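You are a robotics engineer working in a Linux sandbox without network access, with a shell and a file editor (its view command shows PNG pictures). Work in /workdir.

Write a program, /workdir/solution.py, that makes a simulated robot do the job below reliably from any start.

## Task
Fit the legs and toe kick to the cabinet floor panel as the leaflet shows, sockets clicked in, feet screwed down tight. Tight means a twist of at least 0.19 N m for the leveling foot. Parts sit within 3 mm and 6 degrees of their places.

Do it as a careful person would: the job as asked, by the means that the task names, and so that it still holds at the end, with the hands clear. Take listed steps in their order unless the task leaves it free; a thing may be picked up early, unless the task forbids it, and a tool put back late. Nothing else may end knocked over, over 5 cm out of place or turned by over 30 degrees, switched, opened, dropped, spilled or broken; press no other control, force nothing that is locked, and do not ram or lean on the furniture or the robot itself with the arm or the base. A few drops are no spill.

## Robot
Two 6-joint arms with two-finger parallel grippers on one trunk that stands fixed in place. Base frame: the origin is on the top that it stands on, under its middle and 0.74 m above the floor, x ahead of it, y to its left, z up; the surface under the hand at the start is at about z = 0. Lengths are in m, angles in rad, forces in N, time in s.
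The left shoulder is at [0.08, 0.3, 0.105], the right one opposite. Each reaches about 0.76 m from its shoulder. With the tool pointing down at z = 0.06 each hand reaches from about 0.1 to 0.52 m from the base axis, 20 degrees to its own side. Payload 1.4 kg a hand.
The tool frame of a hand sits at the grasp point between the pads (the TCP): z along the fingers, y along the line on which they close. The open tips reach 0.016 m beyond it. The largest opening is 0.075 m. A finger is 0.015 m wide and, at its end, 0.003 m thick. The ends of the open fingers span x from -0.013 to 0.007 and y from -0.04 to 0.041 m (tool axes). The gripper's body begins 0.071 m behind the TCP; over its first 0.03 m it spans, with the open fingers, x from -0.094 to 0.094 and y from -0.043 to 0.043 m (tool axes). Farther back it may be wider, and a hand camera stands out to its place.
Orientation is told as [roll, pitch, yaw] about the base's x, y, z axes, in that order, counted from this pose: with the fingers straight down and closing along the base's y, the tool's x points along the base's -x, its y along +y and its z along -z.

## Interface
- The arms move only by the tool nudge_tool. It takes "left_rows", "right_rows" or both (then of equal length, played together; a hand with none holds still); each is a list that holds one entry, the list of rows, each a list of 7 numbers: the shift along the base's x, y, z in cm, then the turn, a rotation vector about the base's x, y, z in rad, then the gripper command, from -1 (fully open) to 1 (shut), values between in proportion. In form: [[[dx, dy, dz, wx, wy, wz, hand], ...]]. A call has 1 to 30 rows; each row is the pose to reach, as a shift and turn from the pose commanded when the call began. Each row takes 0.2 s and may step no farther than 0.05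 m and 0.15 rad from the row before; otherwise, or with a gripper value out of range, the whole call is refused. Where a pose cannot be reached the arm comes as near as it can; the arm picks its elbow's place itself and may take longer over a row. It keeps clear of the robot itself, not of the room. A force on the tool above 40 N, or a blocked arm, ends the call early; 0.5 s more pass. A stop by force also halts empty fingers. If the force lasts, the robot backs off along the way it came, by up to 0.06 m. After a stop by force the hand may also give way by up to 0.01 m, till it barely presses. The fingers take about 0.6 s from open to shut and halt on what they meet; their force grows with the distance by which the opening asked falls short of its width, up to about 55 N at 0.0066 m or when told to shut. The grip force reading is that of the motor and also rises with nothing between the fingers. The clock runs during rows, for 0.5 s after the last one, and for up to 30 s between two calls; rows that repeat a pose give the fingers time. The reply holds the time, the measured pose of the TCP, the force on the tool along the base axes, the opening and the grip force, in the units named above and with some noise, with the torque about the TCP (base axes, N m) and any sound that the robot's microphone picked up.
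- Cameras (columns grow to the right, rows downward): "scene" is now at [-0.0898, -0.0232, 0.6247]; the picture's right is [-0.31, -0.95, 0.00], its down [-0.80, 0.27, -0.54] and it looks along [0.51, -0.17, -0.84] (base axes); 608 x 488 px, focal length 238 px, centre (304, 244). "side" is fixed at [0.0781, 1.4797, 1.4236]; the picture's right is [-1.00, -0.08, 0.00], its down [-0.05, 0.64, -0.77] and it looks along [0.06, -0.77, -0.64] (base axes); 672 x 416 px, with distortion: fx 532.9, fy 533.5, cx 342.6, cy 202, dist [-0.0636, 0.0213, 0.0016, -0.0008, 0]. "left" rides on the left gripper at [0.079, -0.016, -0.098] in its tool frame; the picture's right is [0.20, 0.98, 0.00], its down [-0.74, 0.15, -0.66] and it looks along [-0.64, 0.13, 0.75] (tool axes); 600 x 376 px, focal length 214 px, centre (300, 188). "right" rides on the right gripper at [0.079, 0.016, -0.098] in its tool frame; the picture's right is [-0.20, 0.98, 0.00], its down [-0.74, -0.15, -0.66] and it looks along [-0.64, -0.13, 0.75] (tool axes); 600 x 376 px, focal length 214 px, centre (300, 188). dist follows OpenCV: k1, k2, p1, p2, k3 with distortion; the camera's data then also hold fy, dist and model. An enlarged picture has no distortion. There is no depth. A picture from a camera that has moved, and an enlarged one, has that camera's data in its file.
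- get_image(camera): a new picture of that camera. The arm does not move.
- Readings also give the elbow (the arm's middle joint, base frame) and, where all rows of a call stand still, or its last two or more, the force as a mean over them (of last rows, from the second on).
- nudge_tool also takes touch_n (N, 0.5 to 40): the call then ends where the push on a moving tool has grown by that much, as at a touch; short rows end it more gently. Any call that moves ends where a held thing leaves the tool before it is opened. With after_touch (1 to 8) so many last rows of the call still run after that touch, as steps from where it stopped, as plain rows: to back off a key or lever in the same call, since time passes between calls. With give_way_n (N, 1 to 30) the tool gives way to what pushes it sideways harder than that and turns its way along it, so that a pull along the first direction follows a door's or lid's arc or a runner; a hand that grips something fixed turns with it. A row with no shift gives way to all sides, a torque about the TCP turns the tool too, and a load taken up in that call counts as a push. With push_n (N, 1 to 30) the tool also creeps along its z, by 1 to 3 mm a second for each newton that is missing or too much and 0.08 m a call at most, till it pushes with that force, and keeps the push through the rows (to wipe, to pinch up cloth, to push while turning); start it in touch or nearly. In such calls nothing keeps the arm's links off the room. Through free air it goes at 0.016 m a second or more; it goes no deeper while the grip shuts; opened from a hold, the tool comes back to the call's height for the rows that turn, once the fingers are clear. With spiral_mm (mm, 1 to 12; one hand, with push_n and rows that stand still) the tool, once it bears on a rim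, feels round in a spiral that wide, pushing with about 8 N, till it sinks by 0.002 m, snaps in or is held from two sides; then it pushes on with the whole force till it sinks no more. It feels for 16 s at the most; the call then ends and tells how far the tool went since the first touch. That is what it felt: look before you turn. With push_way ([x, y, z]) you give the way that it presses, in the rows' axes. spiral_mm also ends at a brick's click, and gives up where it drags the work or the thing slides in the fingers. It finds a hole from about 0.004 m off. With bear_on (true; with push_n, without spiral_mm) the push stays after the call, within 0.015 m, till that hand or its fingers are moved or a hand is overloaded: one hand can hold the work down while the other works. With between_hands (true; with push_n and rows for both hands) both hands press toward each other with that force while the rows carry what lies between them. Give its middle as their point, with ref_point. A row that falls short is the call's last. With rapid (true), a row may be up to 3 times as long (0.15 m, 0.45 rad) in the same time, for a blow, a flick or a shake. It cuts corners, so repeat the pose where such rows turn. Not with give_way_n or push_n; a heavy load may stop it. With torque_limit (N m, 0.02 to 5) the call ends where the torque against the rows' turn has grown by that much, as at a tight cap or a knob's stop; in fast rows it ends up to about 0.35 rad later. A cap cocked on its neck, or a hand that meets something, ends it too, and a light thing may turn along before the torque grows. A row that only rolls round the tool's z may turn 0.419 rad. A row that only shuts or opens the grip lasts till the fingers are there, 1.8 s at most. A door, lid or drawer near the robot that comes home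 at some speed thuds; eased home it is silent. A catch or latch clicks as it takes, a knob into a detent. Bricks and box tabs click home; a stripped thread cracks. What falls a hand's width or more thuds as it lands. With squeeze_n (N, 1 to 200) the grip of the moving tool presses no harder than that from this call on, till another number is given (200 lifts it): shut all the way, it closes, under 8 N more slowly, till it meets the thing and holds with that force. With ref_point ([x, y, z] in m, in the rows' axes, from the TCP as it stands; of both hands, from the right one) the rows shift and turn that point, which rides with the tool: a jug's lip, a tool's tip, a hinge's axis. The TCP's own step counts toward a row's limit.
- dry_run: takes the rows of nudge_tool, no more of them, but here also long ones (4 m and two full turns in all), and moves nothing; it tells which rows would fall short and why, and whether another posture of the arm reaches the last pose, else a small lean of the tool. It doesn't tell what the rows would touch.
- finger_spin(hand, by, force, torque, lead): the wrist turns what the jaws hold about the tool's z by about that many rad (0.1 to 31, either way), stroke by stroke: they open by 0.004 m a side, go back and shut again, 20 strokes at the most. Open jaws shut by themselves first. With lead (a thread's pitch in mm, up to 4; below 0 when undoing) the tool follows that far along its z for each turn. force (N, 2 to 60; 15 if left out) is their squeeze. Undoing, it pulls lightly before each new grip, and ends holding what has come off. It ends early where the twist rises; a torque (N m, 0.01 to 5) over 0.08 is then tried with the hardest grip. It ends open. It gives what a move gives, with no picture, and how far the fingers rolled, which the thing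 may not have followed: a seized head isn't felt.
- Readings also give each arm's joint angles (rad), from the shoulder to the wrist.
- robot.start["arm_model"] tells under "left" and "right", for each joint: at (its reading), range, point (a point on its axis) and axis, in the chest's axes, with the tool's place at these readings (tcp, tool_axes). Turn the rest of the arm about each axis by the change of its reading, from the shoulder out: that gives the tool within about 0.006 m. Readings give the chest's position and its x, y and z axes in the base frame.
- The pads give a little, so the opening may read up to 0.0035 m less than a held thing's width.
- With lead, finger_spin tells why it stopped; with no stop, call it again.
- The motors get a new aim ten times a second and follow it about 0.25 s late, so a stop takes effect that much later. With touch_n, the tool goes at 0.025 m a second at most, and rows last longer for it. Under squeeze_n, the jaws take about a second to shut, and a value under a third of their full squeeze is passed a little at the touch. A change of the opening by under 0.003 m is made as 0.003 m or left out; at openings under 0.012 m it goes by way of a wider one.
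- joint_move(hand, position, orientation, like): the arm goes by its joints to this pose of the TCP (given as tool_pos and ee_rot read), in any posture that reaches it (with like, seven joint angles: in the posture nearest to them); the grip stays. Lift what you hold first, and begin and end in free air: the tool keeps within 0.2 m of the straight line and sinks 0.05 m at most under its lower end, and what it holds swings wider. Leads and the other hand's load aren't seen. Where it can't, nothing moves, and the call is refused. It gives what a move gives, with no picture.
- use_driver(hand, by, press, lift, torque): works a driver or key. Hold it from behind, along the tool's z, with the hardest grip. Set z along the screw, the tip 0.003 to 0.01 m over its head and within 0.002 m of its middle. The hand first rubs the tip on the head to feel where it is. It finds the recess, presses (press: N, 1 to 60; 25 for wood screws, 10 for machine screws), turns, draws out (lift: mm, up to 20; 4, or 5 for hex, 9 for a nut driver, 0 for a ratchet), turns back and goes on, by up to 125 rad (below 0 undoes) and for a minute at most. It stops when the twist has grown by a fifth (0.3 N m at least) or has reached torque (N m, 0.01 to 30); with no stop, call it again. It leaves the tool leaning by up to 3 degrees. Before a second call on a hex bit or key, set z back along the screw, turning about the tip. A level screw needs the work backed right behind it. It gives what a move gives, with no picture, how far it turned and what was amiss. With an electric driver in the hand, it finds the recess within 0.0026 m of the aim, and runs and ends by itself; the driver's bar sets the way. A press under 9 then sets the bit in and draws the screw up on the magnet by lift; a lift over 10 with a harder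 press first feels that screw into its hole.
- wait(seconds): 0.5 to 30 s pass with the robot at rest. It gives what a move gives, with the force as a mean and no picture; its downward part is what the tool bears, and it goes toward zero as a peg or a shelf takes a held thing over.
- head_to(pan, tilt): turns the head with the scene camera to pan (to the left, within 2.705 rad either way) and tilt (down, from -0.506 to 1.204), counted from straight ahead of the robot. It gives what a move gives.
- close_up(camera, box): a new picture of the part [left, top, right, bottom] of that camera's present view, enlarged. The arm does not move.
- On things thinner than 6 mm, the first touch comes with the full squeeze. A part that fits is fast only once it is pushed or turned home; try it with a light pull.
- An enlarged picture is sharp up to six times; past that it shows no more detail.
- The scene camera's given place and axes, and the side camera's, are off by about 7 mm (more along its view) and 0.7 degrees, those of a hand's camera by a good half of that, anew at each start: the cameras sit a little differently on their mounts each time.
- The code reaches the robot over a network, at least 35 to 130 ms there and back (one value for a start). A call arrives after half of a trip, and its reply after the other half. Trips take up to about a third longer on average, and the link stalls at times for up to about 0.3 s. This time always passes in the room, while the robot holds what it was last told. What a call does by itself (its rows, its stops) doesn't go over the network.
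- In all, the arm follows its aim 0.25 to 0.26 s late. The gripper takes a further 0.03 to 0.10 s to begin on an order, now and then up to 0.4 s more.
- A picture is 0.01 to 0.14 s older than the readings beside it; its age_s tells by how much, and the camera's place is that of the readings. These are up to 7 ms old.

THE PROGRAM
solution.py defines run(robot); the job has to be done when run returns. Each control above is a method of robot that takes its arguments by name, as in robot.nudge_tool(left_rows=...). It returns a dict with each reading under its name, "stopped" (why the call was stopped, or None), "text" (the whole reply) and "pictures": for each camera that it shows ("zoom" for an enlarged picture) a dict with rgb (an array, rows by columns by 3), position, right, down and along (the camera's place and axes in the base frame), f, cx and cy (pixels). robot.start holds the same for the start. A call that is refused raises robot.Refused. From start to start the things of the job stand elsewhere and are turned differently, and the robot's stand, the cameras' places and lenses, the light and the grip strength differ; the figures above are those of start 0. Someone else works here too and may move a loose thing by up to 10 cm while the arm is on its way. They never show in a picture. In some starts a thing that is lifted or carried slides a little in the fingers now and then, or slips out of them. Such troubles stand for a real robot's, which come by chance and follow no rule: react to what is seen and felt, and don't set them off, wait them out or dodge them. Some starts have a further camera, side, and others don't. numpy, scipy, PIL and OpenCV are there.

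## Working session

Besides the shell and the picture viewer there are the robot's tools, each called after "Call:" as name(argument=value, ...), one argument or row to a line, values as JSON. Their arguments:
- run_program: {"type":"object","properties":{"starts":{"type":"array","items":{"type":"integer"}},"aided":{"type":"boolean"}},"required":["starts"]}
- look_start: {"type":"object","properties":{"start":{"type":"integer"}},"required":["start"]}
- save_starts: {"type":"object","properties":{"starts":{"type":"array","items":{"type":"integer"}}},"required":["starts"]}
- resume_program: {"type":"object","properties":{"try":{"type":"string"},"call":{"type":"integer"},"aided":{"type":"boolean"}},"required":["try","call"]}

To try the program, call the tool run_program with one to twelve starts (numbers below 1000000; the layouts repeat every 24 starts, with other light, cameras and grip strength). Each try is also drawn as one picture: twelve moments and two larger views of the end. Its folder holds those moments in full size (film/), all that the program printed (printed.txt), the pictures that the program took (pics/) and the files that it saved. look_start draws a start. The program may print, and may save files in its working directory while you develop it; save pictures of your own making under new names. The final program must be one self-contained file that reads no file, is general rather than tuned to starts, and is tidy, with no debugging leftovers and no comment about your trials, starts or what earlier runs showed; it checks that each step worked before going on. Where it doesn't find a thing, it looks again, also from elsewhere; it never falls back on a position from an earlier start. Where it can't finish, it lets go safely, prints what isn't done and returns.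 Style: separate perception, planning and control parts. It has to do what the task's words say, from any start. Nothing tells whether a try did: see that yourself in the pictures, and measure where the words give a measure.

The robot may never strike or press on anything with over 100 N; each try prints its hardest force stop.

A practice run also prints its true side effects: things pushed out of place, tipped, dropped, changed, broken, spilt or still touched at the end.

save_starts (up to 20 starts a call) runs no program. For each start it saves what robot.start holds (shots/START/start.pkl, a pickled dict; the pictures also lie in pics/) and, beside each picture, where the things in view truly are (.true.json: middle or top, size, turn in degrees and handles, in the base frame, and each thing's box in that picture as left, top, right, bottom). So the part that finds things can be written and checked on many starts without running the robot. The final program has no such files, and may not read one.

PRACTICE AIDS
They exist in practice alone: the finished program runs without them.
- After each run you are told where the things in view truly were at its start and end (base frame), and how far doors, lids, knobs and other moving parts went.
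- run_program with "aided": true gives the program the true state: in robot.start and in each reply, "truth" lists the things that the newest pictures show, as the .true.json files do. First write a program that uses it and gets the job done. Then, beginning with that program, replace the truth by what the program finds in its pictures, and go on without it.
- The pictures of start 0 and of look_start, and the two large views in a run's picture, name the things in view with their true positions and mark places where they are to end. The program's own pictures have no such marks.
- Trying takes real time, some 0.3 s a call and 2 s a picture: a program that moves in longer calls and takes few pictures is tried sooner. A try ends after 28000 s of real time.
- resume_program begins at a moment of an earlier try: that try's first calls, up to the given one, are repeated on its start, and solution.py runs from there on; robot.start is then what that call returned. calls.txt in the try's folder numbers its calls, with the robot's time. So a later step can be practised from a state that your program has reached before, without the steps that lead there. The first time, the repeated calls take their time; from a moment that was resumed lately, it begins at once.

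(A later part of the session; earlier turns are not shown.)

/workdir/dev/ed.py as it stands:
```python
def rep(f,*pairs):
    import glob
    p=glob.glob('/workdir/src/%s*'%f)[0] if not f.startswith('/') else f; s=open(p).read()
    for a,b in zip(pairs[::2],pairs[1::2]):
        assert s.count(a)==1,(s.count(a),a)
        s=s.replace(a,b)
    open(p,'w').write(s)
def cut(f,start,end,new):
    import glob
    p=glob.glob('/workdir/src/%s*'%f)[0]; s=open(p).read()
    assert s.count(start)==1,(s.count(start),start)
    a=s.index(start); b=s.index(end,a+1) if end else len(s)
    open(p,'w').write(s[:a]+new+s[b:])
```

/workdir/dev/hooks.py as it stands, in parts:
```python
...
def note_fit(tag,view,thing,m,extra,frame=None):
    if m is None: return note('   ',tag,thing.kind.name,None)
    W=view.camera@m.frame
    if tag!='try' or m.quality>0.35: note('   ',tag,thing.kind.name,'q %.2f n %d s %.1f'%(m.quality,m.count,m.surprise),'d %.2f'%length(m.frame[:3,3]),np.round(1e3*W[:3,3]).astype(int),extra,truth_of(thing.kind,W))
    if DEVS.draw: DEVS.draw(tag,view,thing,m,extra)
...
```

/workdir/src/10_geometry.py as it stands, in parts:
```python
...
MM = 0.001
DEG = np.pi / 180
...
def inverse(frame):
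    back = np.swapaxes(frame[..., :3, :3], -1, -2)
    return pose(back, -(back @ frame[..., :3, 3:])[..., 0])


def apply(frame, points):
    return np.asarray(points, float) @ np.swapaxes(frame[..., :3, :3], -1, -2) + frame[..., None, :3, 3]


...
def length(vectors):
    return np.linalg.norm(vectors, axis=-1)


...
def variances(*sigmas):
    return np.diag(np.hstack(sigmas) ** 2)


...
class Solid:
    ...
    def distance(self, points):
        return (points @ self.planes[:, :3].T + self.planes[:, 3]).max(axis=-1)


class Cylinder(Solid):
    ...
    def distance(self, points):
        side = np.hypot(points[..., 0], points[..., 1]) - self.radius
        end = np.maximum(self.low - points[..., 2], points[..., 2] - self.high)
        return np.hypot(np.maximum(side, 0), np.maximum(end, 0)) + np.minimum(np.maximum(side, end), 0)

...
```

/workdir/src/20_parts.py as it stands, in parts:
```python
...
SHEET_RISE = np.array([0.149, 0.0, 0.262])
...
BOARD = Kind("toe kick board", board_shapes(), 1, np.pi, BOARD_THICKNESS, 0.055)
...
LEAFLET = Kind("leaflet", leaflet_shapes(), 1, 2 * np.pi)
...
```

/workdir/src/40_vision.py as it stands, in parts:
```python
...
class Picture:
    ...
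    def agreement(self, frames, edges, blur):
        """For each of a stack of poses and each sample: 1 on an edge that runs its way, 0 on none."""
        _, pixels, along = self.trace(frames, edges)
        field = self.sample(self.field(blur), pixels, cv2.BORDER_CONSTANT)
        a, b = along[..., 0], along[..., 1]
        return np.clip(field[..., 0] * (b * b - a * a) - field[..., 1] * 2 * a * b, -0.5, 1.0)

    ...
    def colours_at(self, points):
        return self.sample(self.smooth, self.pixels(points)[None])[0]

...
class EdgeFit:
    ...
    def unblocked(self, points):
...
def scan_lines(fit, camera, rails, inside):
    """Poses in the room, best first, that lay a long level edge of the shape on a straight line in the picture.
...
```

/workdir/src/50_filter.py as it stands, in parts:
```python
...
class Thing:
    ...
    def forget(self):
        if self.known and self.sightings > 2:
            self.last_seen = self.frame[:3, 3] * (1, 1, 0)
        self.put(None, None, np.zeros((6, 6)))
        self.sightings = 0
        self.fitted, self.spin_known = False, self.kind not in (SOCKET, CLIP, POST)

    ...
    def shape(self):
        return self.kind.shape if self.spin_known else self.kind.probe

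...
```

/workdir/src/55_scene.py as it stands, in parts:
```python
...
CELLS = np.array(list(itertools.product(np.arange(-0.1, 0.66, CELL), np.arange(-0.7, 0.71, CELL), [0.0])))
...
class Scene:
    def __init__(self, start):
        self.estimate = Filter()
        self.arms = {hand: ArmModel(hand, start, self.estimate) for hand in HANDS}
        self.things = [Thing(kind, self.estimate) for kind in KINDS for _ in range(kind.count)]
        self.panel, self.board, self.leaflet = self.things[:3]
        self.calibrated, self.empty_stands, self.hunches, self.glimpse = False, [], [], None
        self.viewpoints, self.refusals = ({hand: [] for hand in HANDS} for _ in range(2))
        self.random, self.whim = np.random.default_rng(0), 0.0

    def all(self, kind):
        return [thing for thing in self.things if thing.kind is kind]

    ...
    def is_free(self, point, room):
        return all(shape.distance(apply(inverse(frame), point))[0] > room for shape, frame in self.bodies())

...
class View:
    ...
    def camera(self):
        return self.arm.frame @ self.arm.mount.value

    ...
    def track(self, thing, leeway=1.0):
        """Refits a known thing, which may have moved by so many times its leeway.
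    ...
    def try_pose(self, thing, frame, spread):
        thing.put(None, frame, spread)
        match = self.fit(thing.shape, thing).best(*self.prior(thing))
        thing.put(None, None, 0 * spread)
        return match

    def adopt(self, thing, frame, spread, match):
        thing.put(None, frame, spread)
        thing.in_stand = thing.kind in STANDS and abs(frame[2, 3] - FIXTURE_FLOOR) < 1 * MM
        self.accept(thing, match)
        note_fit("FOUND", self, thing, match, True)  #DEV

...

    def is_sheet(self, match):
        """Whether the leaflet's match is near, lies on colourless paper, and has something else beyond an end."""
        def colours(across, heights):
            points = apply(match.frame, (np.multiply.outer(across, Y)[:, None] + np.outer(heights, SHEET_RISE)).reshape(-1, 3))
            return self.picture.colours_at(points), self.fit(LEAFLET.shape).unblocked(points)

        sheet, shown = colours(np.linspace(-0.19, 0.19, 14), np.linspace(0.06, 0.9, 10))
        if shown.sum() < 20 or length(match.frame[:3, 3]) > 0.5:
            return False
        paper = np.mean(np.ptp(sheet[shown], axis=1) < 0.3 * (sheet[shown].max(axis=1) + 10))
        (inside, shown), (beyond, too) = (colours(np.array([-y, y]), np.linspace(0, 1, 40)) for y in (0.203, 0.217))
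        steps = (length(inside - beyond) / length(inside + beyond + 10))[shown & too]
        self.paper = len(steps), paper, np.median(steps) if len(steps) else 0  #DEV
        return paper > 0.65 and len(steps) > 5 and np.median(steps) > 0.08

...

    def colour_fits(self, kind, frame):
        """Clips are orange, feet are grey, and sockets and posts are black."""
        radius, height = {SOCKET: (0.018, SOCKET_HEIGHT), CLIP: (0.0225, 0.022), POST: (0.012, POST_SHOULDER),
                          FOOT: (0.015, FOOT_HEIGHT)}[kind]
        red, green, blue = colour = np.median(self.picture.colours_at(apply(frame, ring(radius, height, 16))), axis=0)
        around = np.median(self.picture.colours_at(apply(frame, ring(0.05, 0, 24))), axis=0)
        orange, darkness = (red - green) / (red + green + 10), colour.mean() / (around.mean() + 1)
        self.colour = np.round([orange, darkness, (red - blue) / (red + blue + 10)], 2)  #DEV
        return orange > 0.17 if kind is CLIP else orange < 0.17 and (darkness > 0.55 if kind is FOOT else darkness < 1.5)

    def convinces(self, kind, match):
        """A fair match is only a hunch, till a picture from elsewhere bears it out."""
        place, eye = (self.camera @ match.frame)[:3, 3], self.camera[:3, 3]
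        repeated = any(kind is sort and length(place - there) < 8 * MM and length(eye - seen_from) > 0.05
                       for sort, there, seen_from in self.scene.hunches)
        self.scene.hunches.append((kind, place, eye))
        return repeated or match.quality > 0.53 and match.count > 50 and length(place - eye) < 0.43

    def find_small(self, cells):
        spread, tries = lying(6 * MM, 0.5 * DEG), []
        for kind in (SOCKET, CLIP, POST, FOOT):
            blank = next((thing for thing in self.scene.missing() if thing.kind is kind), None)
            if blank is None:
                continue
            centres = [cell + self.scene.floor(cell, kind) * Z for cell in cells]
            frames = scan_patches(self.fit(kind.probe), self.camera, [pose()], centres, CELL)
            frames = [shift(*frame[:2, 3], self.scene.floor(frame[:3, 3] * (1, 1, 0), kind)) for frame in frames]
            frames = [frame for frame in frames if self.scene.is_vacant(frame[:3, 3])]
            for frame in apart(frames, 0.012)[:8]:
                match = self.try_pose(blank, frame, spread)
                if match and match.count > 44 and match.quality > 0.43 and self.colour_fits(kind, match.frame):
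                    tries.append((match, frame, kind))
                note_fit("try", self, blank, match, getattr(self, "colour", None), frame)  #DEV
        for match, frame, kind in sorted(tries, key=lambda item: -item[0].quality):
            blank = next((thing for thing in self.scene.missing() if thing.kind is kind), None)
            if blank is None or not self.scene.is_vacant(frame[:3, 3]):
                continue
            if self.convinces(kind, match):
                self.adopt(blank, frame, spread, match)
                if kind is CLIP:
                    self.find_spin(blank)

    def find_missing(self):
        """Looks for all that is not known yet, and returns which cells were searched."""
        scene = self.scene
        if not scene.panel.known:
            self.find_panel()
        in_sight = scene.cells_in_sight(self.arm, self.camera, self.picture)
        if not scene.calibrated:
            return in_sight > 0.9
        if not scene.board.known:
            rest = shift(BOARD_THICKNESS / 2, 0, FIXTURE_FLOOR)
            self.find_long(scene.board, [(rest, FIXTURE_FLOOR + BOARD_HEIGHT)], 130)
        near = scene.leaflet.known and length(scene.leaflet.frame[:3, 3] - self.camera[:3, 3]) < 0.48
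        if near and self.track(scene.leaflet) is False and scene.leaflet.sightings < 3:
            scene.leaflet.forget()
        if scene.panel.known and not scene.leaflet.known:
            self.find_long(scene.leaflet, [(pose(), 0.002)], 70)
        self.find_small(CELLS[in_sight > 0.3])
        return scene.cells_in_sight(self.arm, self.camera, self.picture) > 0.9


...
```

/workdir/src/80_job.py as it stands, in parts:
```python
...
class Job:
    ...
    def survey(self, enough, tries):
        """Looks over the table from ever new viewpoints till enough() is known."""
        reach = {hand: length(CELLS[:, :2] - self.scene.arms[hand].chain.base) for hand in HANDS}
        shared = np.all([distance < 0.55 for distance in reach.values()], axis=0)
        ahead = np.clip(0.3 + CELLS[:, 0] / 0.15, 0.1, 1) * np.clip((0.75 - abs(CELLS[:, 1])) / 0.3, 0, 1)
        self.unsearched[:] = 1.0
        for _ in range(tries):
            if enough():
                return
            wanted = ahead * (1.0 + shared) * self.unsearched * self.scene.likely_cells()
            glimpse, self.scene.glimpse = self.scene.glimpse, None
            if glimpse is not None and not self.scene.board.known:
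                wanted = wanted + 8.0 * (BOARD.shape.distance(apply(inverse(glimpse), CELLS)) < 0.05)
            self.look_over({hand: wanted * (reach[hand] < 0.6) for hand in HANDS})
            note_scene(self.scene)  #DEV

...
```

```bash
cd /workdir/dev; python - <<'E'
from ed import *
cut('55','    def is_sheet(','    def colour_fits(','''    def is_paper(self, match):
        """Whether a near and mostly colourless sheet shows where the leaflet was matched."""
        across, up = np.meshgrid(np.linspace(-0.19, 0.19, 14), np.linspace(0.06, 0.9, 10))
        points = apply(match.frame, np.outer(across, Y) + np.outer(up, SHEET_RISE))
        points = points[self.fit(LEAFLET.shape).unblocked(points)]
        if len(points) < 20 or length(match.frame[:3, 3]) > 0.5:
            return False
        colours = self.picture.colours_at(points)
        return np.mean(np.ptp(colours, axis=1) < 0.3 * (colours.max(axis=1) + 10)) > 0.65

    def bears_out(self, kind, match, within):
        """Notes a match as a hunch, and returns whether a picture from elsewhere gave the same one."""
        place, eye = (self.camera @ match.frame)[:3, 3], self.camera[:3, 3]
        self.scene.hunches.append((kind, place, eye))
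        return any(kind is sort and length(place - there) < within and length(eye - seen_from) > 0.05
                   for sort, there, seen_from in self.scene.hunches)

    def find_long(self, thing, rails, least_count):
        """Looks for a big thing along the picture's straight lines.

        Unless one of its ends shows, that is only a glimpse.  The leaflet's print mimics ends, so it must be seen twice.
        """
        def inside(point):
            return 0 < point[0] < 0.7 and abs(point[1]) < 0.7 and self.scene.is_free(point, 0.01)

        def plausible(frame):
            faces_robot = thing.kind is BOARD or frame[:2, 0] @ frame[:2, 3] > 0.6 * length(frame[:2, 3])
            spine = thing.shape.middle * (1, 0, 0.2) + np.outer(np.linspace(-0.17, 0.17, 7), Y)
            return faces_robot and all(self.scene.is_free(point, 0.005) for point in apply(frame, spine))

        spread = variances(0.015, 0.015, 0.5 * MM, 0.3 * DEG, 0.3 * DEG, 2.5 * DEG)
        fit, tries = self.fit(thing.shape), []
        for frame in itertools.islice(filter(plausible, scan_lines(fit, self.camera, rails, inside)[:40]), 6):
            match = self.try_pose(thing, frame, spread)
            note_fit("try", self, thing, match, None, frame)  #DEV
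            if match and match.count >= least_count and match.quality > 0.68 and (thing.kind is BOARD or self.is_paper(match)):
                self.scene.glimpses[thing] = self.camera @ match.frame
                edges = fit.edges(match.frame)
                ends = edges[abs(edges[:, 4]) < 0.5]
                if len(ends) >= 12 and self.picture.agreement(match.frame[None], ends, 1.0).mean() > 0.55:
                    tries.append((match, frame))
        match, frame = max(tries, key=lambda item: item[0].quality, default=(None, None))
        if match and (thing.kind is BOARD or self.bears_out(LEAFLET, match, 0.025)):
            self.adopt(thing, frame, spread, match)

''')
cut('55','    def convinces(','    def find_small(','')
rep('55','''            if self.convinces(kind, match):
''','''            clear = match.quality > 0.53 and match.count > 50 and length(match.frame[:3, 3]) < 0.43
            if self.bears_out(kind, match, 8 * MM) or clear:
''','self.hunches, self.glimpse = False, [], [], None','self.hunches, self.glimpses = False, [], [], {}',
'''        near = scene.leaflet.known and length(scene.leaflet.frame[:3, 3] - self.camera[:3, 3]) < 0.48
        if near and self.track(scene.leaflet) is False and scene.leaflet.sightings < 3:
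            scene.leaflet.forget()
''','')
rep('80','''            glimpse, self.scene.glimpse = self.scene.glimpse, None
            if glimpse is not None and not self.scene.board.known:
                wanted = wanted + 8.0 * (BOARD.shape.distance(apply(inverse(glimpse), CELLS)) < 0.05)
''','''            while self.scene.glimpses:
                thing, frame = self.scene.glimpses.popitem()
                wanted += 8.0 * (not thing.known) * (abs(thing.shape.distance(apply(inverse(frame), CELLS))) < 0.05)
''')
E
grep -n "LEAFLET\|leaflet" ../src/5* ../src/6* ../src/8* | cut -c1-170
```

```text
../src/55_scene.py:22:        self.panel, self.board, self.leaflet = self.things[:3]
../src/55_scene.py:108:        doubt = max(1, length(match.frame[:3, 3]) / 0.22) * (20 if thing.kind is LEAFLET else 1 if match.quality > 0.5 else 4)
../src/55_scene.py:155:        things = [thing for thing in self.scene.known() if thing is subject or thing.kind not in (LEAFLET, BOARD)]
../src/55_scene.py:200:        """Whether a near and mostly colourless sheet shows where the leaflet was matched."""
../src/55_scene.py:203:        points = points[self.fit(LEAFLET.shape).unblocked(points)]
../src/55_scene.py:219:        Unless one of its ends shows, that is only a glimpse.  The leaflet's print mimics ends, so it must be seen twice.
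../src/55_scene.py:241:        if match and (thing.kind is BOARD or self.bears_out(LEAFLET, match, 0.025)):
../src/55_scene.py:290:        if scene.panel.known and not scene.leaflet.known:
../src/55_scene.py:291:            self.find_long(scene.leaflet, [(pose(), 0.002)], 70)
../src/80_job.py:30:def leaflet_seats():
../src/80_job.py:31:    """The seats in the leaflet's order."""
../src/80_job.py:44:        self.robot, self.scene, self.seats = robot, Scene(robot.start), leaflet_seats()
```

```bash
cd /workdir; cat show.sh; n=$(grep -n "held thing" runs/036_start35/out.txt | head -1 | cut -d: -f1); sed -n "$((n-25)),$((n+75))p" runs/036_start35/out.txt | grep -v " try \|track floor\|track leg s\|track leveling" | cut -c1-230
```

```text
#!/bin/bash
grep -vE "${2:-track}" runs/$1/out.txt | sed "s/'name': //; s/'size': \[[^]]*\], //; s/move left/L/; s/move right/R/; s/'foot_top_z'/z/; s/the force on the tool changed by as m.*asked//;s/  */ /g" | cut -c1-${3:-260}
[179 461s]   move left t 325.5 tool [354.3 163.   45.4] lead [-1  4 -6  7 -4 -3] F [-0.8, 0.2, 0.2] T [0.0, 0.02, -0.01] w 0.065  
[180 463s]   move left t 326.9 tool [352.9 163.9  85.4] lead [   0   23  132 -170   -3   -1] F [-1.6, 0.8, -3.7] T [-0.02, -0.11, 0.01] w 0.065  
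[181 463s]     track kick board clip q 0.76 n 115 s 5.6 d 0.18 [356 163  21] True err [ 1.4 -2.5 -0.8] yaw -1.3 tilt 0/0.7
[182 464s]     track kick board clip q 0.73 n 126 s 2.4 d 0.18 [356 163  22] True err [ 1.4 -2.4 -0.2] yaw -1.1 tilt 0/0.5
[182 464s] spin kick board clip 0.0 [0.71 0.  ]
[182 464s] FITTED kick board clip [-0.1   0.27 -0.65 -1.6   8.37 -4.26]
[182 464s] checkpoint 182 []
[182 465s] CARRY left kick board clip [ 0.35  0.35 -0.  ] [ 0.35 -0.11  0.02] True 10.006987139350693 [ -7.85 -29.31 -29.31]
[183 466s]   move left t 329.5 tool [405.7 221.4 113.5] lead [312  88 -70 178 389 590] F [7.2, -1.0, 2.0] T [0.15, 0.14, 0.13] w 0.065  
[184 467s]   move left t 330.5 tool [371.  260.7 127.3] lead [ 129   74  -32 -138   56   28] F [5.2, 0.1, 1.9] T [0.08, -0.06, 0.09] w 0.065  
[185 468s]   move left t 331.8 tool [358.1 340.6 113.9] lead [ 138   60  -97   70 -204  105] F [3.0, 1.0, 2.5] T [-0.14, 0.11, -0.02] w 0.065  
[186 469s]   move left t 332.8 tool [343.6 353.6  63.8] lead [ 109    3 -219  186  155  170] F [3.4, -0.2, 1.6] T [0.03, 0.14, 0.07] w 0.065  
[187 469s]     track kick board clip q 0.80 n 168 s 0.1 d 0.17 [346 350   0] True err [ 4.5 -1.9 -0.4] yaw -1.2 tilt 0/0.4
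[188 470s]     track kick board clip q 0.70 n 168 s 2.8 d 0.17 [346 350   0] True err [ 4.1 -1.7 -0.1] yaw -1.2 tilt 0/0.4
[188 470s] spin kick board clip 0.0 [0.5 0. ]
[189 473s]   move left t 336.4 tool [341.9 353.   41.6] lead [ -3 -28 -71 100  -5  -4] F [-0.4, 0.0, 2.7] T [-0.05, 0.11, 0.05] w 0.065  
[190 473s]     track kick board clip q 0.76 n 165 s 0.3 d 0.16 [346 350   0] True err [ 4.5 -2.  -0.4] yaw -1.2 tilt 0/0.4
[191 476s]   move left t 339.6 tool [342.4 352.2  20. ] lead [ -2 -31 -44  81   2   0] F [-0.6, -0.5, 2.4] T [-0.01, 0.07, -0.03] w 0.065  
[191 476s] pick miss [ 0.59 -0.77 -0.36  1.63  0.64 -3.78] [ 1.48 -0.27  4.77  0.35 -5.05 -0.79]
[192 478s]   move left t 341.3 tool [342.6 352.4  19.2] lead [-3  7  9 -8 -1  0] F [-0.5, -0.1, 2.3] T [0.03, 0.08, -0.02] w 0.0477  
[192 478s] gripped 0.0477 0.049
[193 480s]   move left t 343.3 tool [340.3 351.6  61.8] lead [  -4   68  132 -207    0    0] F [-0.7, 0.3, -0.4] T [0.0, 0.02, -0.02] w 0.0  STOP row 4 (left hand): the held thing left the tool; the commanded p
[193 480s] SETBACK stopped in row 4 (left hand): the held thing left the tool; the commanded pose is now the measured one 
[193 480s] LOST kick board clip 0.0
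[194 480s]   move left t 344.5 tool [340.3 351.6  61.9] lead [ 0 -1  1 -2  0 -1] F [-0.2, -1.1, 0.3] T [0.0, 0.0, 0.01] w 0.0198  
[194 480s] checkpoint 194 []
[195 484s]   move left t 347.7 tool [284.6 370.3 222.6] lead [  18  329  352 -499 -160   79] F [1.4, 0.2, -0.9] T [-0.09, -0.13, -0.01] w 0.0749  
[196 486s]   move left t 349.3 tool [240.2 457.7 187.5] lead [ 208  -41 -127  116 -323 -302] F [0.0, -2.2, 0.4] T [-0.08, 0.07, -0.02] w 0.0749  
[197 486s]     track leaflet q 0.88 n 38 s 3.6 d 0.64 [504 -25   0] True 
[197 487s]     FOUND kick board clip q 0.78 n 111 s 1.1 d 0.33 [333 354   0] True err [ 4.6  0.5 -0.1] yaw 6.0 tilt 0/0.0
[197 487s] spin kick board clip -8 [0.71 0.  ]
[197 487s]     track kick board clip q 0.75 n 173 s 2.1 d 0.34 [334 354  -1] True err [ 4.8 -1.4 -0.8] yaw -0.9 tilt 0/0.1
[197 487s] missing []
[197 487s] CARRY left kick board clip [ 0.33  0.35 -0.  ] [ 0.35 -0.11  0.02] True 10.03859757644931 [ -7.85 -29.31 -29.31]
[198 489s]   move left t 352.0 tool [326.9 359.5  72.3] lead [-192 -228 -242  343  507  258] F [1.4, 2.7, 2.4] T [0.02, 0.12, -0.01] w 0.065  
[199 490s]     track kick board clip q 0.80 n 168 s 9.1 d 0.18 [334 352   0] True err [ 5.5 -3.8 -0.1] yaw -1.2 tilt 0/0.1
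[200 491s]     track kick board clip q 0.72 n 168 s 3.2 d 0.18 [334 353   0] True err [ 4.8 -2.7  0.3] yaw -1.3 tilt 0/0.0
[200 491s] spin kick board clip 0.0 [0.5 0. ]
[201 494s]   move left t 355.9 tool [329.4 355.8  43.6] lead [ -25   22 -117  176  -66 -195] F [1.0, 0.7, 2.5] T [-0.01, 0.09, 0.0] w 0.065  
[202 494s]     track kick board clip q 0.76 n 159 s 0.8 d 0.16 [334 353   0] True err [ 5.3 -2.5 -0.2] yaw -1.2 tilt 0/0.1
[203 496s]   move left t 359.1 tool [329.5 355.2  21.8] lead [  1 -35 -50  87   2   0] F [1.3, 1.4, 3.5] T [-0.05, 0.07, 0.0] w 0.065  
[203 496s] pick miss [ 0.54 -0.46  1.16 -1.79 -2.96 -0.88] [ 0.74 -0.15  4.13  1.1  -5.08 -1.13]
[204 498s]   move left t 360.8 tool [329.5 354.8  21.6] lead [ -2  11   7 -11   1  -1] F [-1.3, 0.7, 1.8] T [0.03, -0.01, -0.02] w 0.0461  
[204 498s] gripped 0.0461 0.049
[205 500s]   move left t 362.2 tool [327.3 353.8  63.3] lead [  -3   73  132 -212    1   -2] F [0.0, 0.1, -4.0] T [0.03, -0.11, -0.02] w 0.0461  
[206 503s]   move left t 364.0 tool [357.5 324.7 135. ] lead [-100  -31  275 -193    5 -169] F [-7.4, -0.4, -4.8] T [0.02, -0.12, -0.09] w 0.0461  
[207 508s]   move left t 367.2 tool [ 346.8 -104.3   91.4] lead [-1175  -751   806   -37  -640 -1077] F [-2.0, 4.8, -1.7] T [-0.06, 0.05, -0.12] w 0.0461  
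[208 509s]     track kick board clip q 0.67 n 110 s 0.9 d 0.15 [ 352 -106   70] True err [-0.6 -4.  -1.1] yaw -0.8 tilt 0/0.4
[208 509s]     track leg post q 0.68 n 61 s 8.7 d 0.22 [ 277 -229    3] True err [-2.8 -3.8 -0.7] yaw 0.1 tilt 0/0.2
[208 509s]     track leg post q 0.66 n 146 s 0.6 d 0.24 [ 347 -230    4] True err [-3.1 -5.1 -0. ] yaw -0.0 tilt 0/0.4
[208 509s]     track leg post q 0.65 n 97 s 2.1 d 0.29 [ 418 -231    4] True err [-2.3 -5.8 -0.4] yaw 0.0 tilt 0/0.1
[209 510s]     track kick board clip q 0.78 n 111 s 3.4 d 0.15 [ 351 -106   71] True err [-2.  -4.2 -0. ] yaw -0.8 tilt 0/0.5
[209 510s]     track leg post q 0.67 n 73 s 2.4 d 0.29 [ 418 -231    4] True err [-2.6 -5.9 -0. ] yaw -0.0 tilt 0/0.2
[210 515s]   move left t 371.1 tool [ 345.4 -106.1   77.2] lead [ -3   9 -66  60   1  -7] F [0.7, -1.6, 2.2] T [0.08, 0.04, -0.04] w 0.0461  
[211 519s]   move left t 374.4 tool [ 346.5 -108.2   75.8] lead [ 0  8 10 -3  3  0] F [1.3, -2.4, 3.1] T [0.08, 0.09, -0.03] w 0.0461  
[212 523s]   move left t 377.6 tool [ 345.8 -105.7   71.2] lead [  0   7   7 -14   2   2] F [1.2, -2.8, 2.2] T [0.02, 0.09, 0.03] w 0.0461  
[213 524s]     track kick board clip q 0.66 n 111 s 0.2 d 0.15 [ 350 -107   50] True err [-1.3 -4.2 -0.2] yaw -0.7 tilt 0/0.5
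[213 524s]     track leg post q 0.56 n 145 s 1.1 d 0.23 [ 347 -230    4] True err [-3.2 -4.8  0.2] yaw -0.0 tilt 0/0.5
[213 524s]     track leg post q 0.64 n 72 s 2.3 d 0.27 [ 418 -231    4] True err [-2.3 -5.7 -0.1] yaw 0.0 tilt 0/0.2
[214 525s]     track kick board clip q 0.80 n 111 s 3.3 d 0.15 [ 350 -107   50] True err [-1.6 -4.2 -0.2] yaw -0.8 tilt 0/0.4
[215 529s]   move left t 381.5 tool [ 348.1 -107.2   66.6] lead [  2   9 -12  20   4   5] F [0.7, -1.6, 2.9] T [0.07, 0.06, 0.03] w 0.0461  
[215 529s]    at [ 1.42 -0.73 -0.6  -3.96 -1.79 -0.28]
[216 532s]   move left t 382.9 tool [ 346.8 -107.6   65.7] lead [ -2   7  18 -17   2   2] F [-0.5, 1.4, 5.4] T [-0.03, -0.02, -0.03] w 0.0461  
[216 532s]    at [ 0.08 -1.06 -1.49  0.92 -1.56 -2.85]
[217 543s]   move left t 388.3 tool [ 346.7 -106.3   49.9] lead [ 0 10  0 46 -7 -8] F [0.6, -2.1, 1.1] T [0.09, -0.05, 0.07] w 0.0461  
[217 543s]    at [ -0.39   0.59 -17.39  12.38  16.34   5.96]
[218 546s]   move left t 389.7 tool [ 347.8 -107.    42.4] lead [  1   7 -29  91 -11  -3] F [2.4, -4.8, 3.6] T [-0.03, 0.08, 0.02] w 0.0461  
[219 551s]   move left t 391.9 tool [ 346.3 -106.5   40.9] lead [ -1   4  13 -18   5   1] F [0.3, -0.7, 11.5] T [0.01, 0.07, -0.01] w 0.0461  
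[220 554s]   move left t 393.4 tool [ 347.4 -106.5   42.2] lead [  2  67  50  67 -24   1] F [-3.2, 5.9, 0.7] T [-0.07, -0.08, 0.04] w 0.0461  
[221 555s]   move left t 394.4 tool [ 347.4 -107.1   42.9] lead [ 2 13 19 13 -4 -2] F [-0.3, 0.4, -0.8] T [-0.01, -0.05, 0.0] w 0.0461  
[221 555s]    pushed 12 [ 0.57 -0.55 -0.34 -1.27  3.31  2.09] 
[222 557s]   move left t 395.6 tool [ 347.2 -107.2   42.9] lead [ 0 -4  6 -4  2 -4] F [0.3, -0.3, -1.1] T [-0.04, 0.02, 0.01] w 0.065  
[223 558s]   move left t 397.0 tool [ 346.4 -105.8   80.3] lead [   0   -5  162 -177    2   -1] F [-3.4, 5.6, -4.6] T [-0.07, -0.07, 0.0] w 0.065  
[224 558s]     track kick board clip q 0.69 n 106 s 2.1 d 0.17 [ 351 -108   22] True err [-2.8 -3.3 -0.5] yaw -1.0 tilt 0/0.1
[224 558s]     track leg post q 0.66 n 145 s 0.9 d 0.23 [ 347 -230    4] True err [-3.  -5.1  0.2] yaw -0.0 tilt 0/0.4
[225 559s]     track kick board clip q 0.69 n 109 s 1.5 d 0.17 [ 351 -108   22] True err [-2.8 -3.2  0. ] yaw -1.0 tilt 0/0.1
[225 559s] spin kick board clip 0.0 [0.39 0.  ]
[225 559s] FITTED kick board clip [-0.05  0.01 -0.43 -1.95 -0.37 -0.1 ]
[225 559s] checkpoint 225 []
[225 560s] CARRY left leg post [ 0.21 -0.23  0.  ] [0.36 0.16 0.02] True 3.3763874507401272 [-17.43 -37.39 -47.9 ]
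[226 561s]   move left t 399.8 tool [ 242.1 -192.3  143.8] lead [-261   76   22  105   19  175] F [3.7, -9.9, 1.6] T [0.08, 0.1, 0.04] w 0.0602  
[227 562s]   move left t 400.8 tool [ 203.1 -222.3  144.2] lead [-85 -72  70 -11 -16  -2] F [-1.3, 7.2, -2.8] T [-0.07, 0.08, -0.04] w 0.0602  
[228 563s]     track leg post q 0.69 n 145 s 2.7 d 0.22 [ 206 -227    3] True err [-3.8 -2.4 -0.6] yaw -0.0 tilt 0/0.1
[228 563s]     track leg post q 0.57 n 139 s 5.7 d 0.26 [ 277 -229    4] True err [-3.5 -3.4 -0. ] yaw 0.0 tilt 0/0.2
```

```bash
cd /workdir; f(){ n=$(grep -n "$2" runs/036_start$1/out.txt | head -1 | cut -d: -f1); sed -n "$((n-$3)),$((n+$4))p" runs/036_start$1/out.txt | grep -v " try \|track " | cut -c1-$5; echo; }; f 35 "can't take that pose" 14 12 330; f 26 "SETBACK the arm would meet" 22 40 250
```

```text
[360 863s]    at [-0.43  0.48 -9.39  5.   10.85  1.87]
[360 863s]    at [-0.43  0.48 -9.39  5.   10.85  1.87]
[361 867s]   move left t 620.3 tool [396.6  29.7  86.2] lead [  1 -25 -85  70   0   2] F [6.9, -4.0, -0.3] T [0.03, 0.07, 0.0] w 0.0118  
[362 872s]   move left t 622.5 tool [396.7  29.3  84. ] lead [ -1 -33  -3  -3  -5   2] F [4.9, -1.1, 8.5] T [-0.04, 0.12, -0.07] w 0.0118  
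[363 874s]   move left t 623.8 tool [396.4  28.6  84.5] lead [-1 26 37  1 20  0] F [-2.4, 2.5, -0.6] T [-0.25, -0.05, 0.0] w 0.0118  
[364 876s]   move left t 624.8 tool [396.2  28.3  84.8] lead [-2 -4 17 -3  8  1] F [2.3, -0.9, 0.1] T [-0.07, 0.04, -0.02] w 0.0118  
[364 876s]    pushed 8 [-0.37 -1.68 -2.94  1.64  7.85 -4.49] 
[365 882s]   move left t 627.8 tool [395.5  31.1  89.1] lead [  2  -9  21 -28  -3   3] F [6.3, -4.3, 1.1] T [0.12, 0.11, 0.0] w 0.0118  
[366 884s]   move left t 629.2 tool [395.7  30.5  87. ] lead [ -2 -27 -12  -1  -8   2] F [5.7, -3.8, -0.8] T [0.08, 0.07, -0.02] w 0.0118  
[366 884s]    lined up [-0.68  0.94 -0.  ]
[367 889s]   move left t 632.2 tool [396.   30.3  91.5] lead [  1 -29  17 -31  -4  -1] F [6.4, -2.9, -0.4] T [0.04, 0.08, 0.02] w 0.0118  
[368 891s]   move left t 633.6 tool [396.3  29.9  89.4] lead [  0 -31  -1 -11  -4  -2] F [4.7, -2.7, -1.1] T [0.04, 0.09, 0.03] w 0.0118  
[368 891s]    lined up [-0.15 -0.11  0.  ]
[369 895s]   move left t 635.9 tool [396.1  30.5  88.2] lead [  1 -38  20 -34  -4  -1] F [-0.3, 0.3, -1.2] T [-0.01, -0.01, 0.01] w 0.0358  
[369 895s] SETBACK the arm can't take that pose from this posture 
[370 896s]   move left t 637.1 tool [395.2  29.8 131. ] lead [  -1 -117  324 -298   -6   -5] F [-8.2, 4.9, -4.7] T [-0.07, -0.04, 0.02] w 0.0358  
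[370 896s] checkpoint 370 []
[370 896s] checkpoint 370 []
[370 896s] CARRY right leveling foot [ 0.25 -0.44 -0.  ] [0.36 0.16 0.11] True 4.930107496408608 [ 10.47 -39.07  28.76]
[371 899s]   move left t 641.9 tool [191.1 453.5 200.4] lead [1465  909 -777  -22 -261 -970] F [2.8, 1.6, 3.4] T [-0.03, -0.04, 0.02] w 0.0358  
[372 900s]   move left t 642.8 tool [191.5 453.4 200.4] lead [-1 -1  0  0  1 -1] F [0.0, 0.1, -0.2] T [-0.04, 0.02, 0.02] w 0.0358 ANCHOR 
[373 901s]   move right t 645.6 tool [ 243.9 -440.6   76.6] lead [  98 -145 -437  315  681 1463] F [2.0, -0.3, 3.3] T [0.07, 0.19, -0.06] w 0.0749  

[260 553s]   move right t 478.0 tool [ 164.8 -352.7   57.1] lead [   2    2 -133  127   -6    8] F [-1.5, -0.1, 1.4] T [0.06, 0.12, 0.06] w 0.0391  
[261 559s]   move right t 481.2 tool [ 164.1 -352.1   59.4] lead [  1   0  20 -22   3   0] F [0.2, 0.0, 2.8] T [0.03, 0.14, -0.01] w 0.0391  
[262 564s]   move right t 484.4 tool [ 164.  -352.7   60.5] lead [ 11   0  14 -14   5   7] F [0.5, 0.3, 1.7] T [0.01, 0.13, -0.05] w 0.0391  
[265 573s]   move right t 488.6 tool [ 164.  -352.1   53.7] lead [  2   2 -19  17   3   1] F [0.0, 1.6, 5.0] T [0.02, 0.11, -0.03] w 0.0391  
[265 573s]    at [-0.6   0.27 -1.63 -1.47  1.32 -1.07]
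[266 575s]   move right t 490.1 tool [ 163.9 -351.7   53.5] lead [  4   1  11 -17   3   0] F [-0.7, 0.5, 6.9] T [0.05, 0.06, 0.02] w 0.0391  
[266 575s]    at [-0.83  0.68 -1.8   1.11  2.75 -1.65]
[267 580s]   move right t 492.5 tool [ 163.3 -351.5   53.4] lead [ 2  5 24 -5 -7 -7] F [-0.3, 0.0, 7.5] T [-0.02, 0.16, -0.01] w 0.0391  
[267 580s] SETBACK the arm would meet the robot's body 
[268 582s]   move right t 493.6 tool [ 162.6 -351.6   66.8] lead [ -1   2  76 -51 -30  17] F [1.8, -1.3, -1.7] T [-0.03, -0.12, 0.08] w 0.0391  
[268 582s] checkpoint 268 []
[272 586s]   move right t 495.5 tool [ 219.6 -363.7  100.6] lead [-120 -249  234   27  -79 -153] F [-4.9, 1.6, -3.9] T [0.05, -0.08, 0.02] w 0.0391  
[273 589s]   move right t 497.7 tool [ 205.2 -323.1  129.1] lead [  -65   -12   105  -178  -116 -1094] F [-0.6, -1.6, -1.1] T [0.09, -0.03, 0.07] w 0.0391  
[274 592s]   move right t 500.1 tool [ 167.8 -342.4   92. ] lead [ 323  262 -281   64  -68 -670] F [3.5, -2.5, 4.6] T [0.14, 0.09, 0.09] w 0.0391  
[275 593s]   move right t 500.9 tool [ 168.1 -341.7   92. ] lead [-4 -1  0 -1  2 -2] F [0.6, -0.3, 0.8] T [0.0, -0.04, 0.0] w 0.0391 ANCHOR 
[278 602s]   move right t 505.1 tool [ 169.2 -344.1   61.3] lead [  -5    5 -123  127  -15  -17] F [1.6, -1.7, 3.3] T [0.09, 0.11, 0.05] w 0.0391  
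[281 610s]   move right t 509.2 tool [ 169.2 -344.1   54. ] lead [  0   2 -16  16   1  -1] F [0.3, -1.2, 7.3] T [0.16, 0.08, -0.05] w 0.0391  
[281 610s]    at [-0.04  0.2  -0.99  0.22 -2.07 -0.34]
[282 613s]   move right t 510.7 tool [ 168.9 -344.    53.9] lead [  0   5  16 -22   1  -1] F [0.1, 0.5, 6.1] T [0.04, 0.06, 0.0] w 0.0391  
[282 613s]    at [-0.42  0.29 -1.09  0.24 -0.07 -0.78]
[283 617s]   move right t 513.1 tool [ 168.8 -342.8   54. ] lead [  0  12  22  -8   2 -18] F [-2.0, -3.1, 5.5] T [0.13, 0.05, 0.09] w 0.0391  
[283 617s] SETBACK the arm would meet the robot's body 
[284 618s]   move right t 514.2 tool [ 168.  -343.1   67.3] lead [  3  10  74 -42 -17   7] F [0.8, 2.3, -3.4] T [-0.07, -0.01, -0.11] w 0.0391  
[284 618s] checkpoint 284 []
[285 619s] REFUSED right [ 0.17 -0.35  0.05] [-0.38 -0.59  2.53  1.24  1.45 -1.96]
[285 619s] SETBACK no hand can do this with the leg socket 
[285 620s] checkpoint 285 []
[286 623s]   move right t 516.8 tool [ 252.2 -239.9   96.6] lead [-768 -358  293   95   30  292] F [-6.3, -2.4, -4.5] T [0.03, -0.01, -0.04] w 0.0391  
[287 624s]   move right t 517.7 tool [ 252.2 -240.2   96.5] lead [ 1 -1  0 -1  0 -1] F [0.4, 1.3, -0.4] T [0.01, 0.01, -0.01] w 0.0391 ANCHOR 
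```

```bash
cd /workdir; f(){ n=$(grep -n "$2" runs/036_start$1/out.txt | head -1 | cut -d: -f1); sed -n "$((n-$3)),$((n+$4))p" runs/036_start$1/out.txt | grep -v " try \|$6" | cut -c1-$5; echo; }; f 39 "SETBACK no hand" 12 14 170 "track "; f 39 "SETBACK the toe kick" 100 6 170 "track [lfk]\| move "; f 40 "SETBACK the fingers don" 14 16 170 "track [fk]\|track leg p\|track lev";  f 40 "SETBACK the leveling" 12 16 170 "track [fk]\|track leg"
```

```text
[121 297s]   move right t 231.5 tool [ 351.9 -297.4   86.2] lead [   2   44  135 -190   -8   -7] F [-0.8, -1.5, -3.3] T [0.04, -0.12, -0.02] w 0.0639  
[122 298s] FITTED leg socket [ 0.28 -0.46 -0.14  4.32 -5.82 -1.49]
[122 298s] checkpoint 122 []
[122 299s] SETBACK no hand can do this with the leg socket 
[122 299s] checkpoint 122 []
[123 301s]   move right t 234.9 tool [ 247.2 -409.5  180.9] lead [ 772  292  183 -321  631 1025] F [0.3, 2.2, -3.9] T [-0.09, -0.09, -0.12] w 0.0639  
[124 302s]   move right t 236.1 tool [ 188.6 -453.8  199. ] lead [ 296    1   73 -110  -11  128] F [-0.4, 2.2, -3.6] T [-0.14, -0.05, -0.11] w 0.0639  
[125 305s]   move left t 240.2 tool [ 30.6 170.5 214.3] lead [-2375   290   -87  -113   139  -416] F [0.0, -2.0, 4.3] T [-0.03, -0.12, 0.01] w 0.075  
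[126 307s]     FOUND leg socket q 0.68 n 108 s 0.7 d 0.33 [ 87 122   0] True err [-4.2  0.3 -0.1] yaw 17.0 tilt 0/0.0
[126 307s] missing ['leg socket']
[126 307s] CARRY left leg socket [ 0.09  0.12 -0.  ] [ 0.22 -0.03  0.01] True 2.872135702117138 [  0.   0. -10.]
[127 309s]   move left t 243.4 tool [ 82.3 122.7  85.5] lead [ 270 -390 -302  281 -120 -630] F [0.2, -0.1, 3.7] T [0.05, 0.09, -0.11] w 0.0639  

[396 999s]    pushed 12 [ 1.17 -0.01  0.66 -2.66 -0.24  2.41] 
[399 1003s] FITTED leg post [-0.15  0.03 -0.08 -1.04 -3.16 -0.14]
[399 1003s] checkpoint 399 []
[399 1003s] CARRY right toe kick board [0.36 0.09 0.  ] [ 0.4  -0.17  0.03] True 5.696972695995758 [-23.51 -23.51 -87.75]
[402 1008s]     track toe kick board q 0.61 n 260 s 13.1 d 0.35 [363  83   5] True err [-2.   2.4  1.3] yaw 0.7 tilt 0/0.5
[403 1009s]     track toe kick board q 0.68 n 123 s 6.4 d 0.35 [363  83   5] True err [-2.1  3.   0.6] yaw 0.9 tilt 0/0.2
[405 1011s]     track toe kick board q 0.64 n 260 s 7.6 d 0.34 [363  85   5] True err [-2.2  4.9  0.5] yaw 0.9 tilt 0/0.2
[406 1013s]     track toe kick board q 0.57 n 129 s 8.7 d 0.34 [363  84   5] True err [-2.1  3.4  1.4] yaw 1.0 tilt 0/0.4
[410 1020s]     track toe kick board q 0.84 n 195 s 2.1 d 0.20 [363  84   5] True err [-2.1  3.7  0.8] yaw 0.8 tilt 0/0.1
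[411 1021s]     track toe kick board q 0.84 n 194 s 1.3 d 0.20 [363  84   5] True err [-2.4  3.7  0.8] yaw 0.8 tilt 0/0.1
[413 1024s]     track toe kick board q 0.67 n 202 s 10.5 d 0.18 [363  83   5] True err [-2.1  2.9  0.6] yaw 0.7 tilt 0/0.1
[414 1025s] pick miss [ 0.63  1.03  1.82  5.04 -6.5   0.79] [-0.13  0.76  4.51  2.13  0.06 -1.32]
[415 1026s] gripped 0.0117 0.012
[421 1048s]     track toe kick board q 0.74 n 89 s 3.2 d 0.17 [ 399 -169   65] True err [ 1.4  1.3 -2.1] yaw 0.3 tilt 1/1.3
[422 1049s]     track toe kick board q 0.76 n 90 s 0.0 d 0.17 [ 399 -170   65] True err [ 1.5  0.9 -2.2] yaw 0.3 tilt 1/1.3
[426 1060s]     track toe kick board q 0.86 n 89 s 0.1 d 0.17 [ 398 -166   56] True err [ 2.   0.8 -2.3] yaw 0.6 tilt 1/0.9
[427 1061s]     track toe kick board q 0.87 n 89 s 0.1 d 0.17 [ 398 -167   56] True err [ 2.   0.4 -2.5] yaw 0.6 tilt 1/0.9
[428 1065s]    at [-1.    0.34 -9.68 -3.18 12.48  3.52]
[428 1065s]    at [-1.    0.34 -9.68 -3.18 12.48  3.52]
[428 1065s]    at [-1.    0.34 -9.68 -3.18 12.48  3.52]
[432 1078s]    pushed 8 [-2.14 -0.19 -2.65 -2.72 10.2   0.69] 
[436 1085s]     track toe kick board q 0.86 n 260 s 1.4 d 0.29 [ 399 -165   24] True err [2.7 2.  0.1] yaw 0.6 tilt 3/2.4
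[437 1085s]     track toe kick board q 0.84 n 75 s 6.6 d 0.29 [ 399 -165   24] True err [ 2.5  2.4 -0.4] yaw 0.7 tilt 3/2.7
[440 1090s]     track toe kick board q 0.82 n 85 s 6.2 d 0.36 [ 399 -163   23] True err [ 2.6  4.  -1.5] yaw 0.8 tilt 3/2.6
[441 1090s]     track toe kick board q 0.68 n 83 s 3.2 d 0.36 [ 398 -165   24] True err [ 2.4  2.2 -0.5] yaw 0.7 tilt 3/2.8
[441 1090s] FITTED toe kick board [ 0.24  2.11 -1.77  0.07 48.54  1.03]
[441 1090s] SETBACK the toe kick board doesn't sit in its place 
[441 1090s] checkpoint 441 []
[441 1090s] CARRY right toe kick board [ 0.4  -0.16  0.02] [ 0.4  -0.17  0.03] True 3.806474068209221 [-15.69  15.69  89.  ]
[444 1095s]     track toe kick board q 0.87 n 155 s 22.6 d 0.23 [ 397 -164   23] True err [ 1.   2.6 -0.6] yaw 0.8 tilt 3/3.0

[75 206s] REFUSED right [0.02 0.13 0.04] [1.42 0.53 1.65 0.71 1.07 1.8 ]
[76 208s] REFUSED right [0.02 0.13 0.03] [ 1.51  0.58  1.43  0.89  0.89 -1.42]
[77 211s] REFUSED right [0.02 0.13 0.04] [1.43 0.87 1.07 1.24 1.09 1.21]
[78 215s] REFUSED right [0.01 0.13 0.04] [1.54 0.66 1.28 1.06 1.41 1.54]
[78 217s] CARRY right leg socket [0.18 0.19 0.  ] [ 0.29 -0.36  0.01] True 8.433205909946354 [ 10.47  39.07 -28.76]
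[79 219s]   move right t 158.6 tool [292.1  -1.6 133.7] lead [ -47 -418  703 -448  103 -565] F [-0.7, -1.5, -0.5] T [-0.05, -0.11, 0.07] w 0.064  
[80 220s]   move right t 160.0 tool [277.8  85.3 134. ] lead [ -66  -98  119   97  177 -422] F [-4.8, -7.0, -2.5] T [-0.06, -0.07, 0.08] w 0.064  
[81 221s]   move right t 161.7 tool [178.4 188.4  86.7] lead [-180 -229   38  127  424 -364] F [-0.6, -1.6, 0.1] T [-0.06, -0.03, 0.0] w 0.064  
[82 223s]     track leg socket q 0.76 n 108 s 4.4 d 0.28 [ 15 125   0] True err [-22.   -4.4   0.5] yaw -11.9 tilt 0/0.2
[84 226s]   move right t 165.3 tool [178.6 190.9  64.1] lead [  0   7 -92  89   5   1] F [4.7, 7.1, 2.2] T [-0.13, 0.1, -0.03] w 0.064  
[85 227s]     track leg socket q 0.75 n 108 s 4.0 d 0.26 [ 16 125   0] True err [-20.7  -3.7  -0.4] yaw -12.0 tilt 0/0.1
[86 230s]   move right t 168.5 tool [177.4 193.2  51.3] lead [  0   1 -31  43  11 -11] F [6.7, 9.0, 7.3] T [-0.92, -0.34, 0.14] w 0.064  
[86 230s] pick miss [-0.14  2.31 13.69  8.3   9.4  -7.56] [-0.14  1.43 13.92 10.9   2.97 -4.8 ]
[86 230s] SETBACK the fingers don't get round the leg socket 
[87 231s]   move right t 169.7 tool [177.1 191.9  57.8] lead [  2  29  42 -61  15 -11] F [1.9, 2.0, -0.7] T [0.03, 0.01, 0.0] w 0.064  
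[87 231s] checkpoint 87 []
[89 233s] CARRY right leg socket [ 0.18  0.19 -0.  ] [ 0.29 -0.36  0.01] True 8.792123960183753 [  3.49   9.59 -39.9 ]
[90 234s]   move right t 172.2 tool [174.2 191.6  69.2] lead [-147    2  265 -264 -535 -304] F [0.5, -0.8, -1.6] T [0.09, 0.03, 0.04] w 0.064  
[91 236s]     track leg socket q 0.73 n 101 s 3.6 d 0.25 [ 15 125   1] True err [-21.5  -4.    0.5] yaw -11.9 tilt 0/0.1
[95 238s]   move right t 173.7 tool [174.8 193.   73.3] lead [  4  -7 -21  14  13   4] F [1.7, 6.3, -1.4] T [0.15, 0.02, 0.0] w 0.064  
[96 240s]   move right t 176.7 tool [173.8 191.2  49.7] lead [   0    6 -140  107    4    0] F [5.8, 13.5, 1.5] T [-0.1, 0.05, 0.0] w 0.064  
[97 241s]     track leg socket q 0.71 n 81 s 0.6 d 0.23 [ 16 125   0] True err [-21.5  -3.7  -0.1] yaw -12.0 tilt 0/0.1
[98 243s]   move right t 180.2 tool [174.1 193.5  34.2] lead [ -2 -10 -70  71  -3  -2] F [4.7, 9.4, 1.8] T [-0.11, 0.03, -0.02] w 0.064  
[98 243s] pick miss [ -0.63   0.13  -3.22 -11.72   1.49  -0.26] [ -1.14  -1.45  -6.38 -17.68   7.14  -0.5 ]
[99 246s]   move right t 183.4 tool [176.1 193.8  38.7] lead [  3 -13  14 -13   2   5] F [3.3, 10.8, 2.9] T [-0.16, 0.04, -0.07] w 0.064  
[99 246s] pick miss [ 1.35  0.43  1.31  1.72 -0.37  1.97] [ -0.19  -1.15  -5.46 -16.82   6.96   0.48]

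[425 963s]     track leveling foot q 0.53 n 84 s 1.2 d 0.32 [ 257 -567    0] True err [-18.6  -5.4   0.1] yaw -0.1 tilt 0/0.6
[425 963s]     track leveling foot q 0.53 n 48 s 5.3 d 0.34 [ 121 -580    1] True err [-18.3  -5.8   0.8] yaw 1.0 tilt 0/0.2
[425 963s]     track leveling foot q 0.66 n 82 s 2.0 d 0.40 [ 317 -672    0] True err [-18.2  -6.2  -0.1] yaw -1.1 tilt 0/0.5
[426 964s]     track toe kick board q 0.76 n 64 s 4.5 d 0.29 [ 328 -226   23] True err [-18.6  -5.1  -1.2] yaw 0.3 tilt 3/3.2
[426 965s] FITTED toe kick board [-0.06 -0.92 -2.28 -0.13 56.08  2.15]
[426 965s] checkpoint 426 []
[426 967s] CARRY right leveling foot [ 0.26 -0.57 -0.  ] [ 0.28 -0.09  0.11] True 1.5955870682282818 [-15.69 -15.69 -89.  ]
[427 968s]   move right t 708.9 tool [ 258.6 -560.1   81. ] lead [ 347 -147 -248  369 -207 -512] F [-1.2, 2.2, 1.1] T [0.11, 0.06, 0.01] w 0.0746  
[428 970s]     track leveling foot q 0.01 n 84 s 1.8 d 0.18 [ 258 -567   -1] False err [16.7 57.  -0.6] yaw -1.0 tilt 0/0.6
[428 970s]     track leveling foot q 0.52 n 94 s 3.0 d 0.24 [ 120 -580    0] True err [-18.6  -6.4   0.2] yaw 1.0 tilt 0/0.2
[428 970s]     track leveling foot q 0.62 n 48 s 9.4 d 0.26 [ 316 -673    0] True err [-19.1  -6.7  -0.3] yaw -1.1 tilt 0/0.5
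[429 972s]     track leveling foot q 0.04 n 84 s 0.3 d 0.19 [ 258 -567    0] False err [27.1 72.5 -0.1] yaw -1.0 tilt 0/0.6
[429 972s] SETBACK the leveling foot is not where it was 
[429 972s] checkpoint 429 []
[429 973s] CARRY right leveling foot [ 0.12 -0.58 -0.  ] [ 0.28 -0.09  0.11] True 1.8917931871319225 [ -24.37   -8.87 -138.22]
[430 974s]   move right t 712.1 tool [ 127.7 -580.1   75.8] lead [ 406  102  -96 -117 -102 -461] F [2.0, -2.3, 0.0] T [-0.08, 0.0, 0.06] w 0.0746  
[431 975s]     track leveling foot q 0.67 n 83 s 10.6 d 0.18 [ 121 -581    0] True err [-18.   -7.6   0.3] yaw 1.0 tilt 0/0.3
[431 975s]     track leveling foot q 0.61 n 85 s 0.3 d 0.25 [  10 -519    0] True err [-17.4  -5.2  -0. ] yaw -2.0 tilt 0/0.1
[432 977s]     track leveling foot q 0.52 n 82 s 0.6 d 0.18 [ 121 -580    0] True err [-18.   -5.9  -0. ] yaw 1.0 tilt 0/0.2
[433 979s]   move right t 716.1 tool [ 123.8 -578.4   58.5] lead [   1  -43  -27   20  -20 -179] F [2.4, -2.9, 3.2] T [0.05, 0.04, -0.08] w 0.0746  
[434 980s]     track leveling foot q 0.69 n 86 s 3.0 d 0.16 [ 121 -580   -1] True err [-17.8  -6.4  -0.5] yaw 1.0 tilt 0/0.3
[434 980s]     track leveling foot q 0.58 n 47 s 1.9 d 0.24 [   9 -519    0] True err [-17.6  -5.4   0.1] yaw -1.9 tilt 0/0.1
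[435 982s]   move right t 719.4 tool [ 126.4 -578.    38.3] lead [ -3 -17 -51  73   3  -2] F [-0.4, -1.1, 2.8] T [0.1, -0.01, 0.06] w 0.0746  
[435 982s] pick miss [ 1.23 -0.45 -0.16 -5.03 -3.02  0.63] [-0.1  -0.91  3.61 -4.7  -2.42  1.82]
[436 984s]   move right t 721.1 tool [ 126.2 -577.9   38.2] lead [ 1  9  5 -5  2  3] F [-0.1, 0.0, 3.5] T [0.2, -0.04, 0.0] w 0.0525  
[436 984s] gripped 0.0525 0.054
[437 985s]   move right t 722.3 tool [ 125.2 -576.8   72.3] lead [   3   38  116 -156    4    4] F [-0.2, 0.6, -3.7] T [-0.13, -0.07, -0.03] w 0.0525  
[438 990s]   move right t 726.0 tool [ 317.9 -415.9  197.2] lead [-880   23  438 -309  268  891] F [-3.2, 0.4, -3.9] T [-0.1, -0.08, -0.06] w 0.0525  
```

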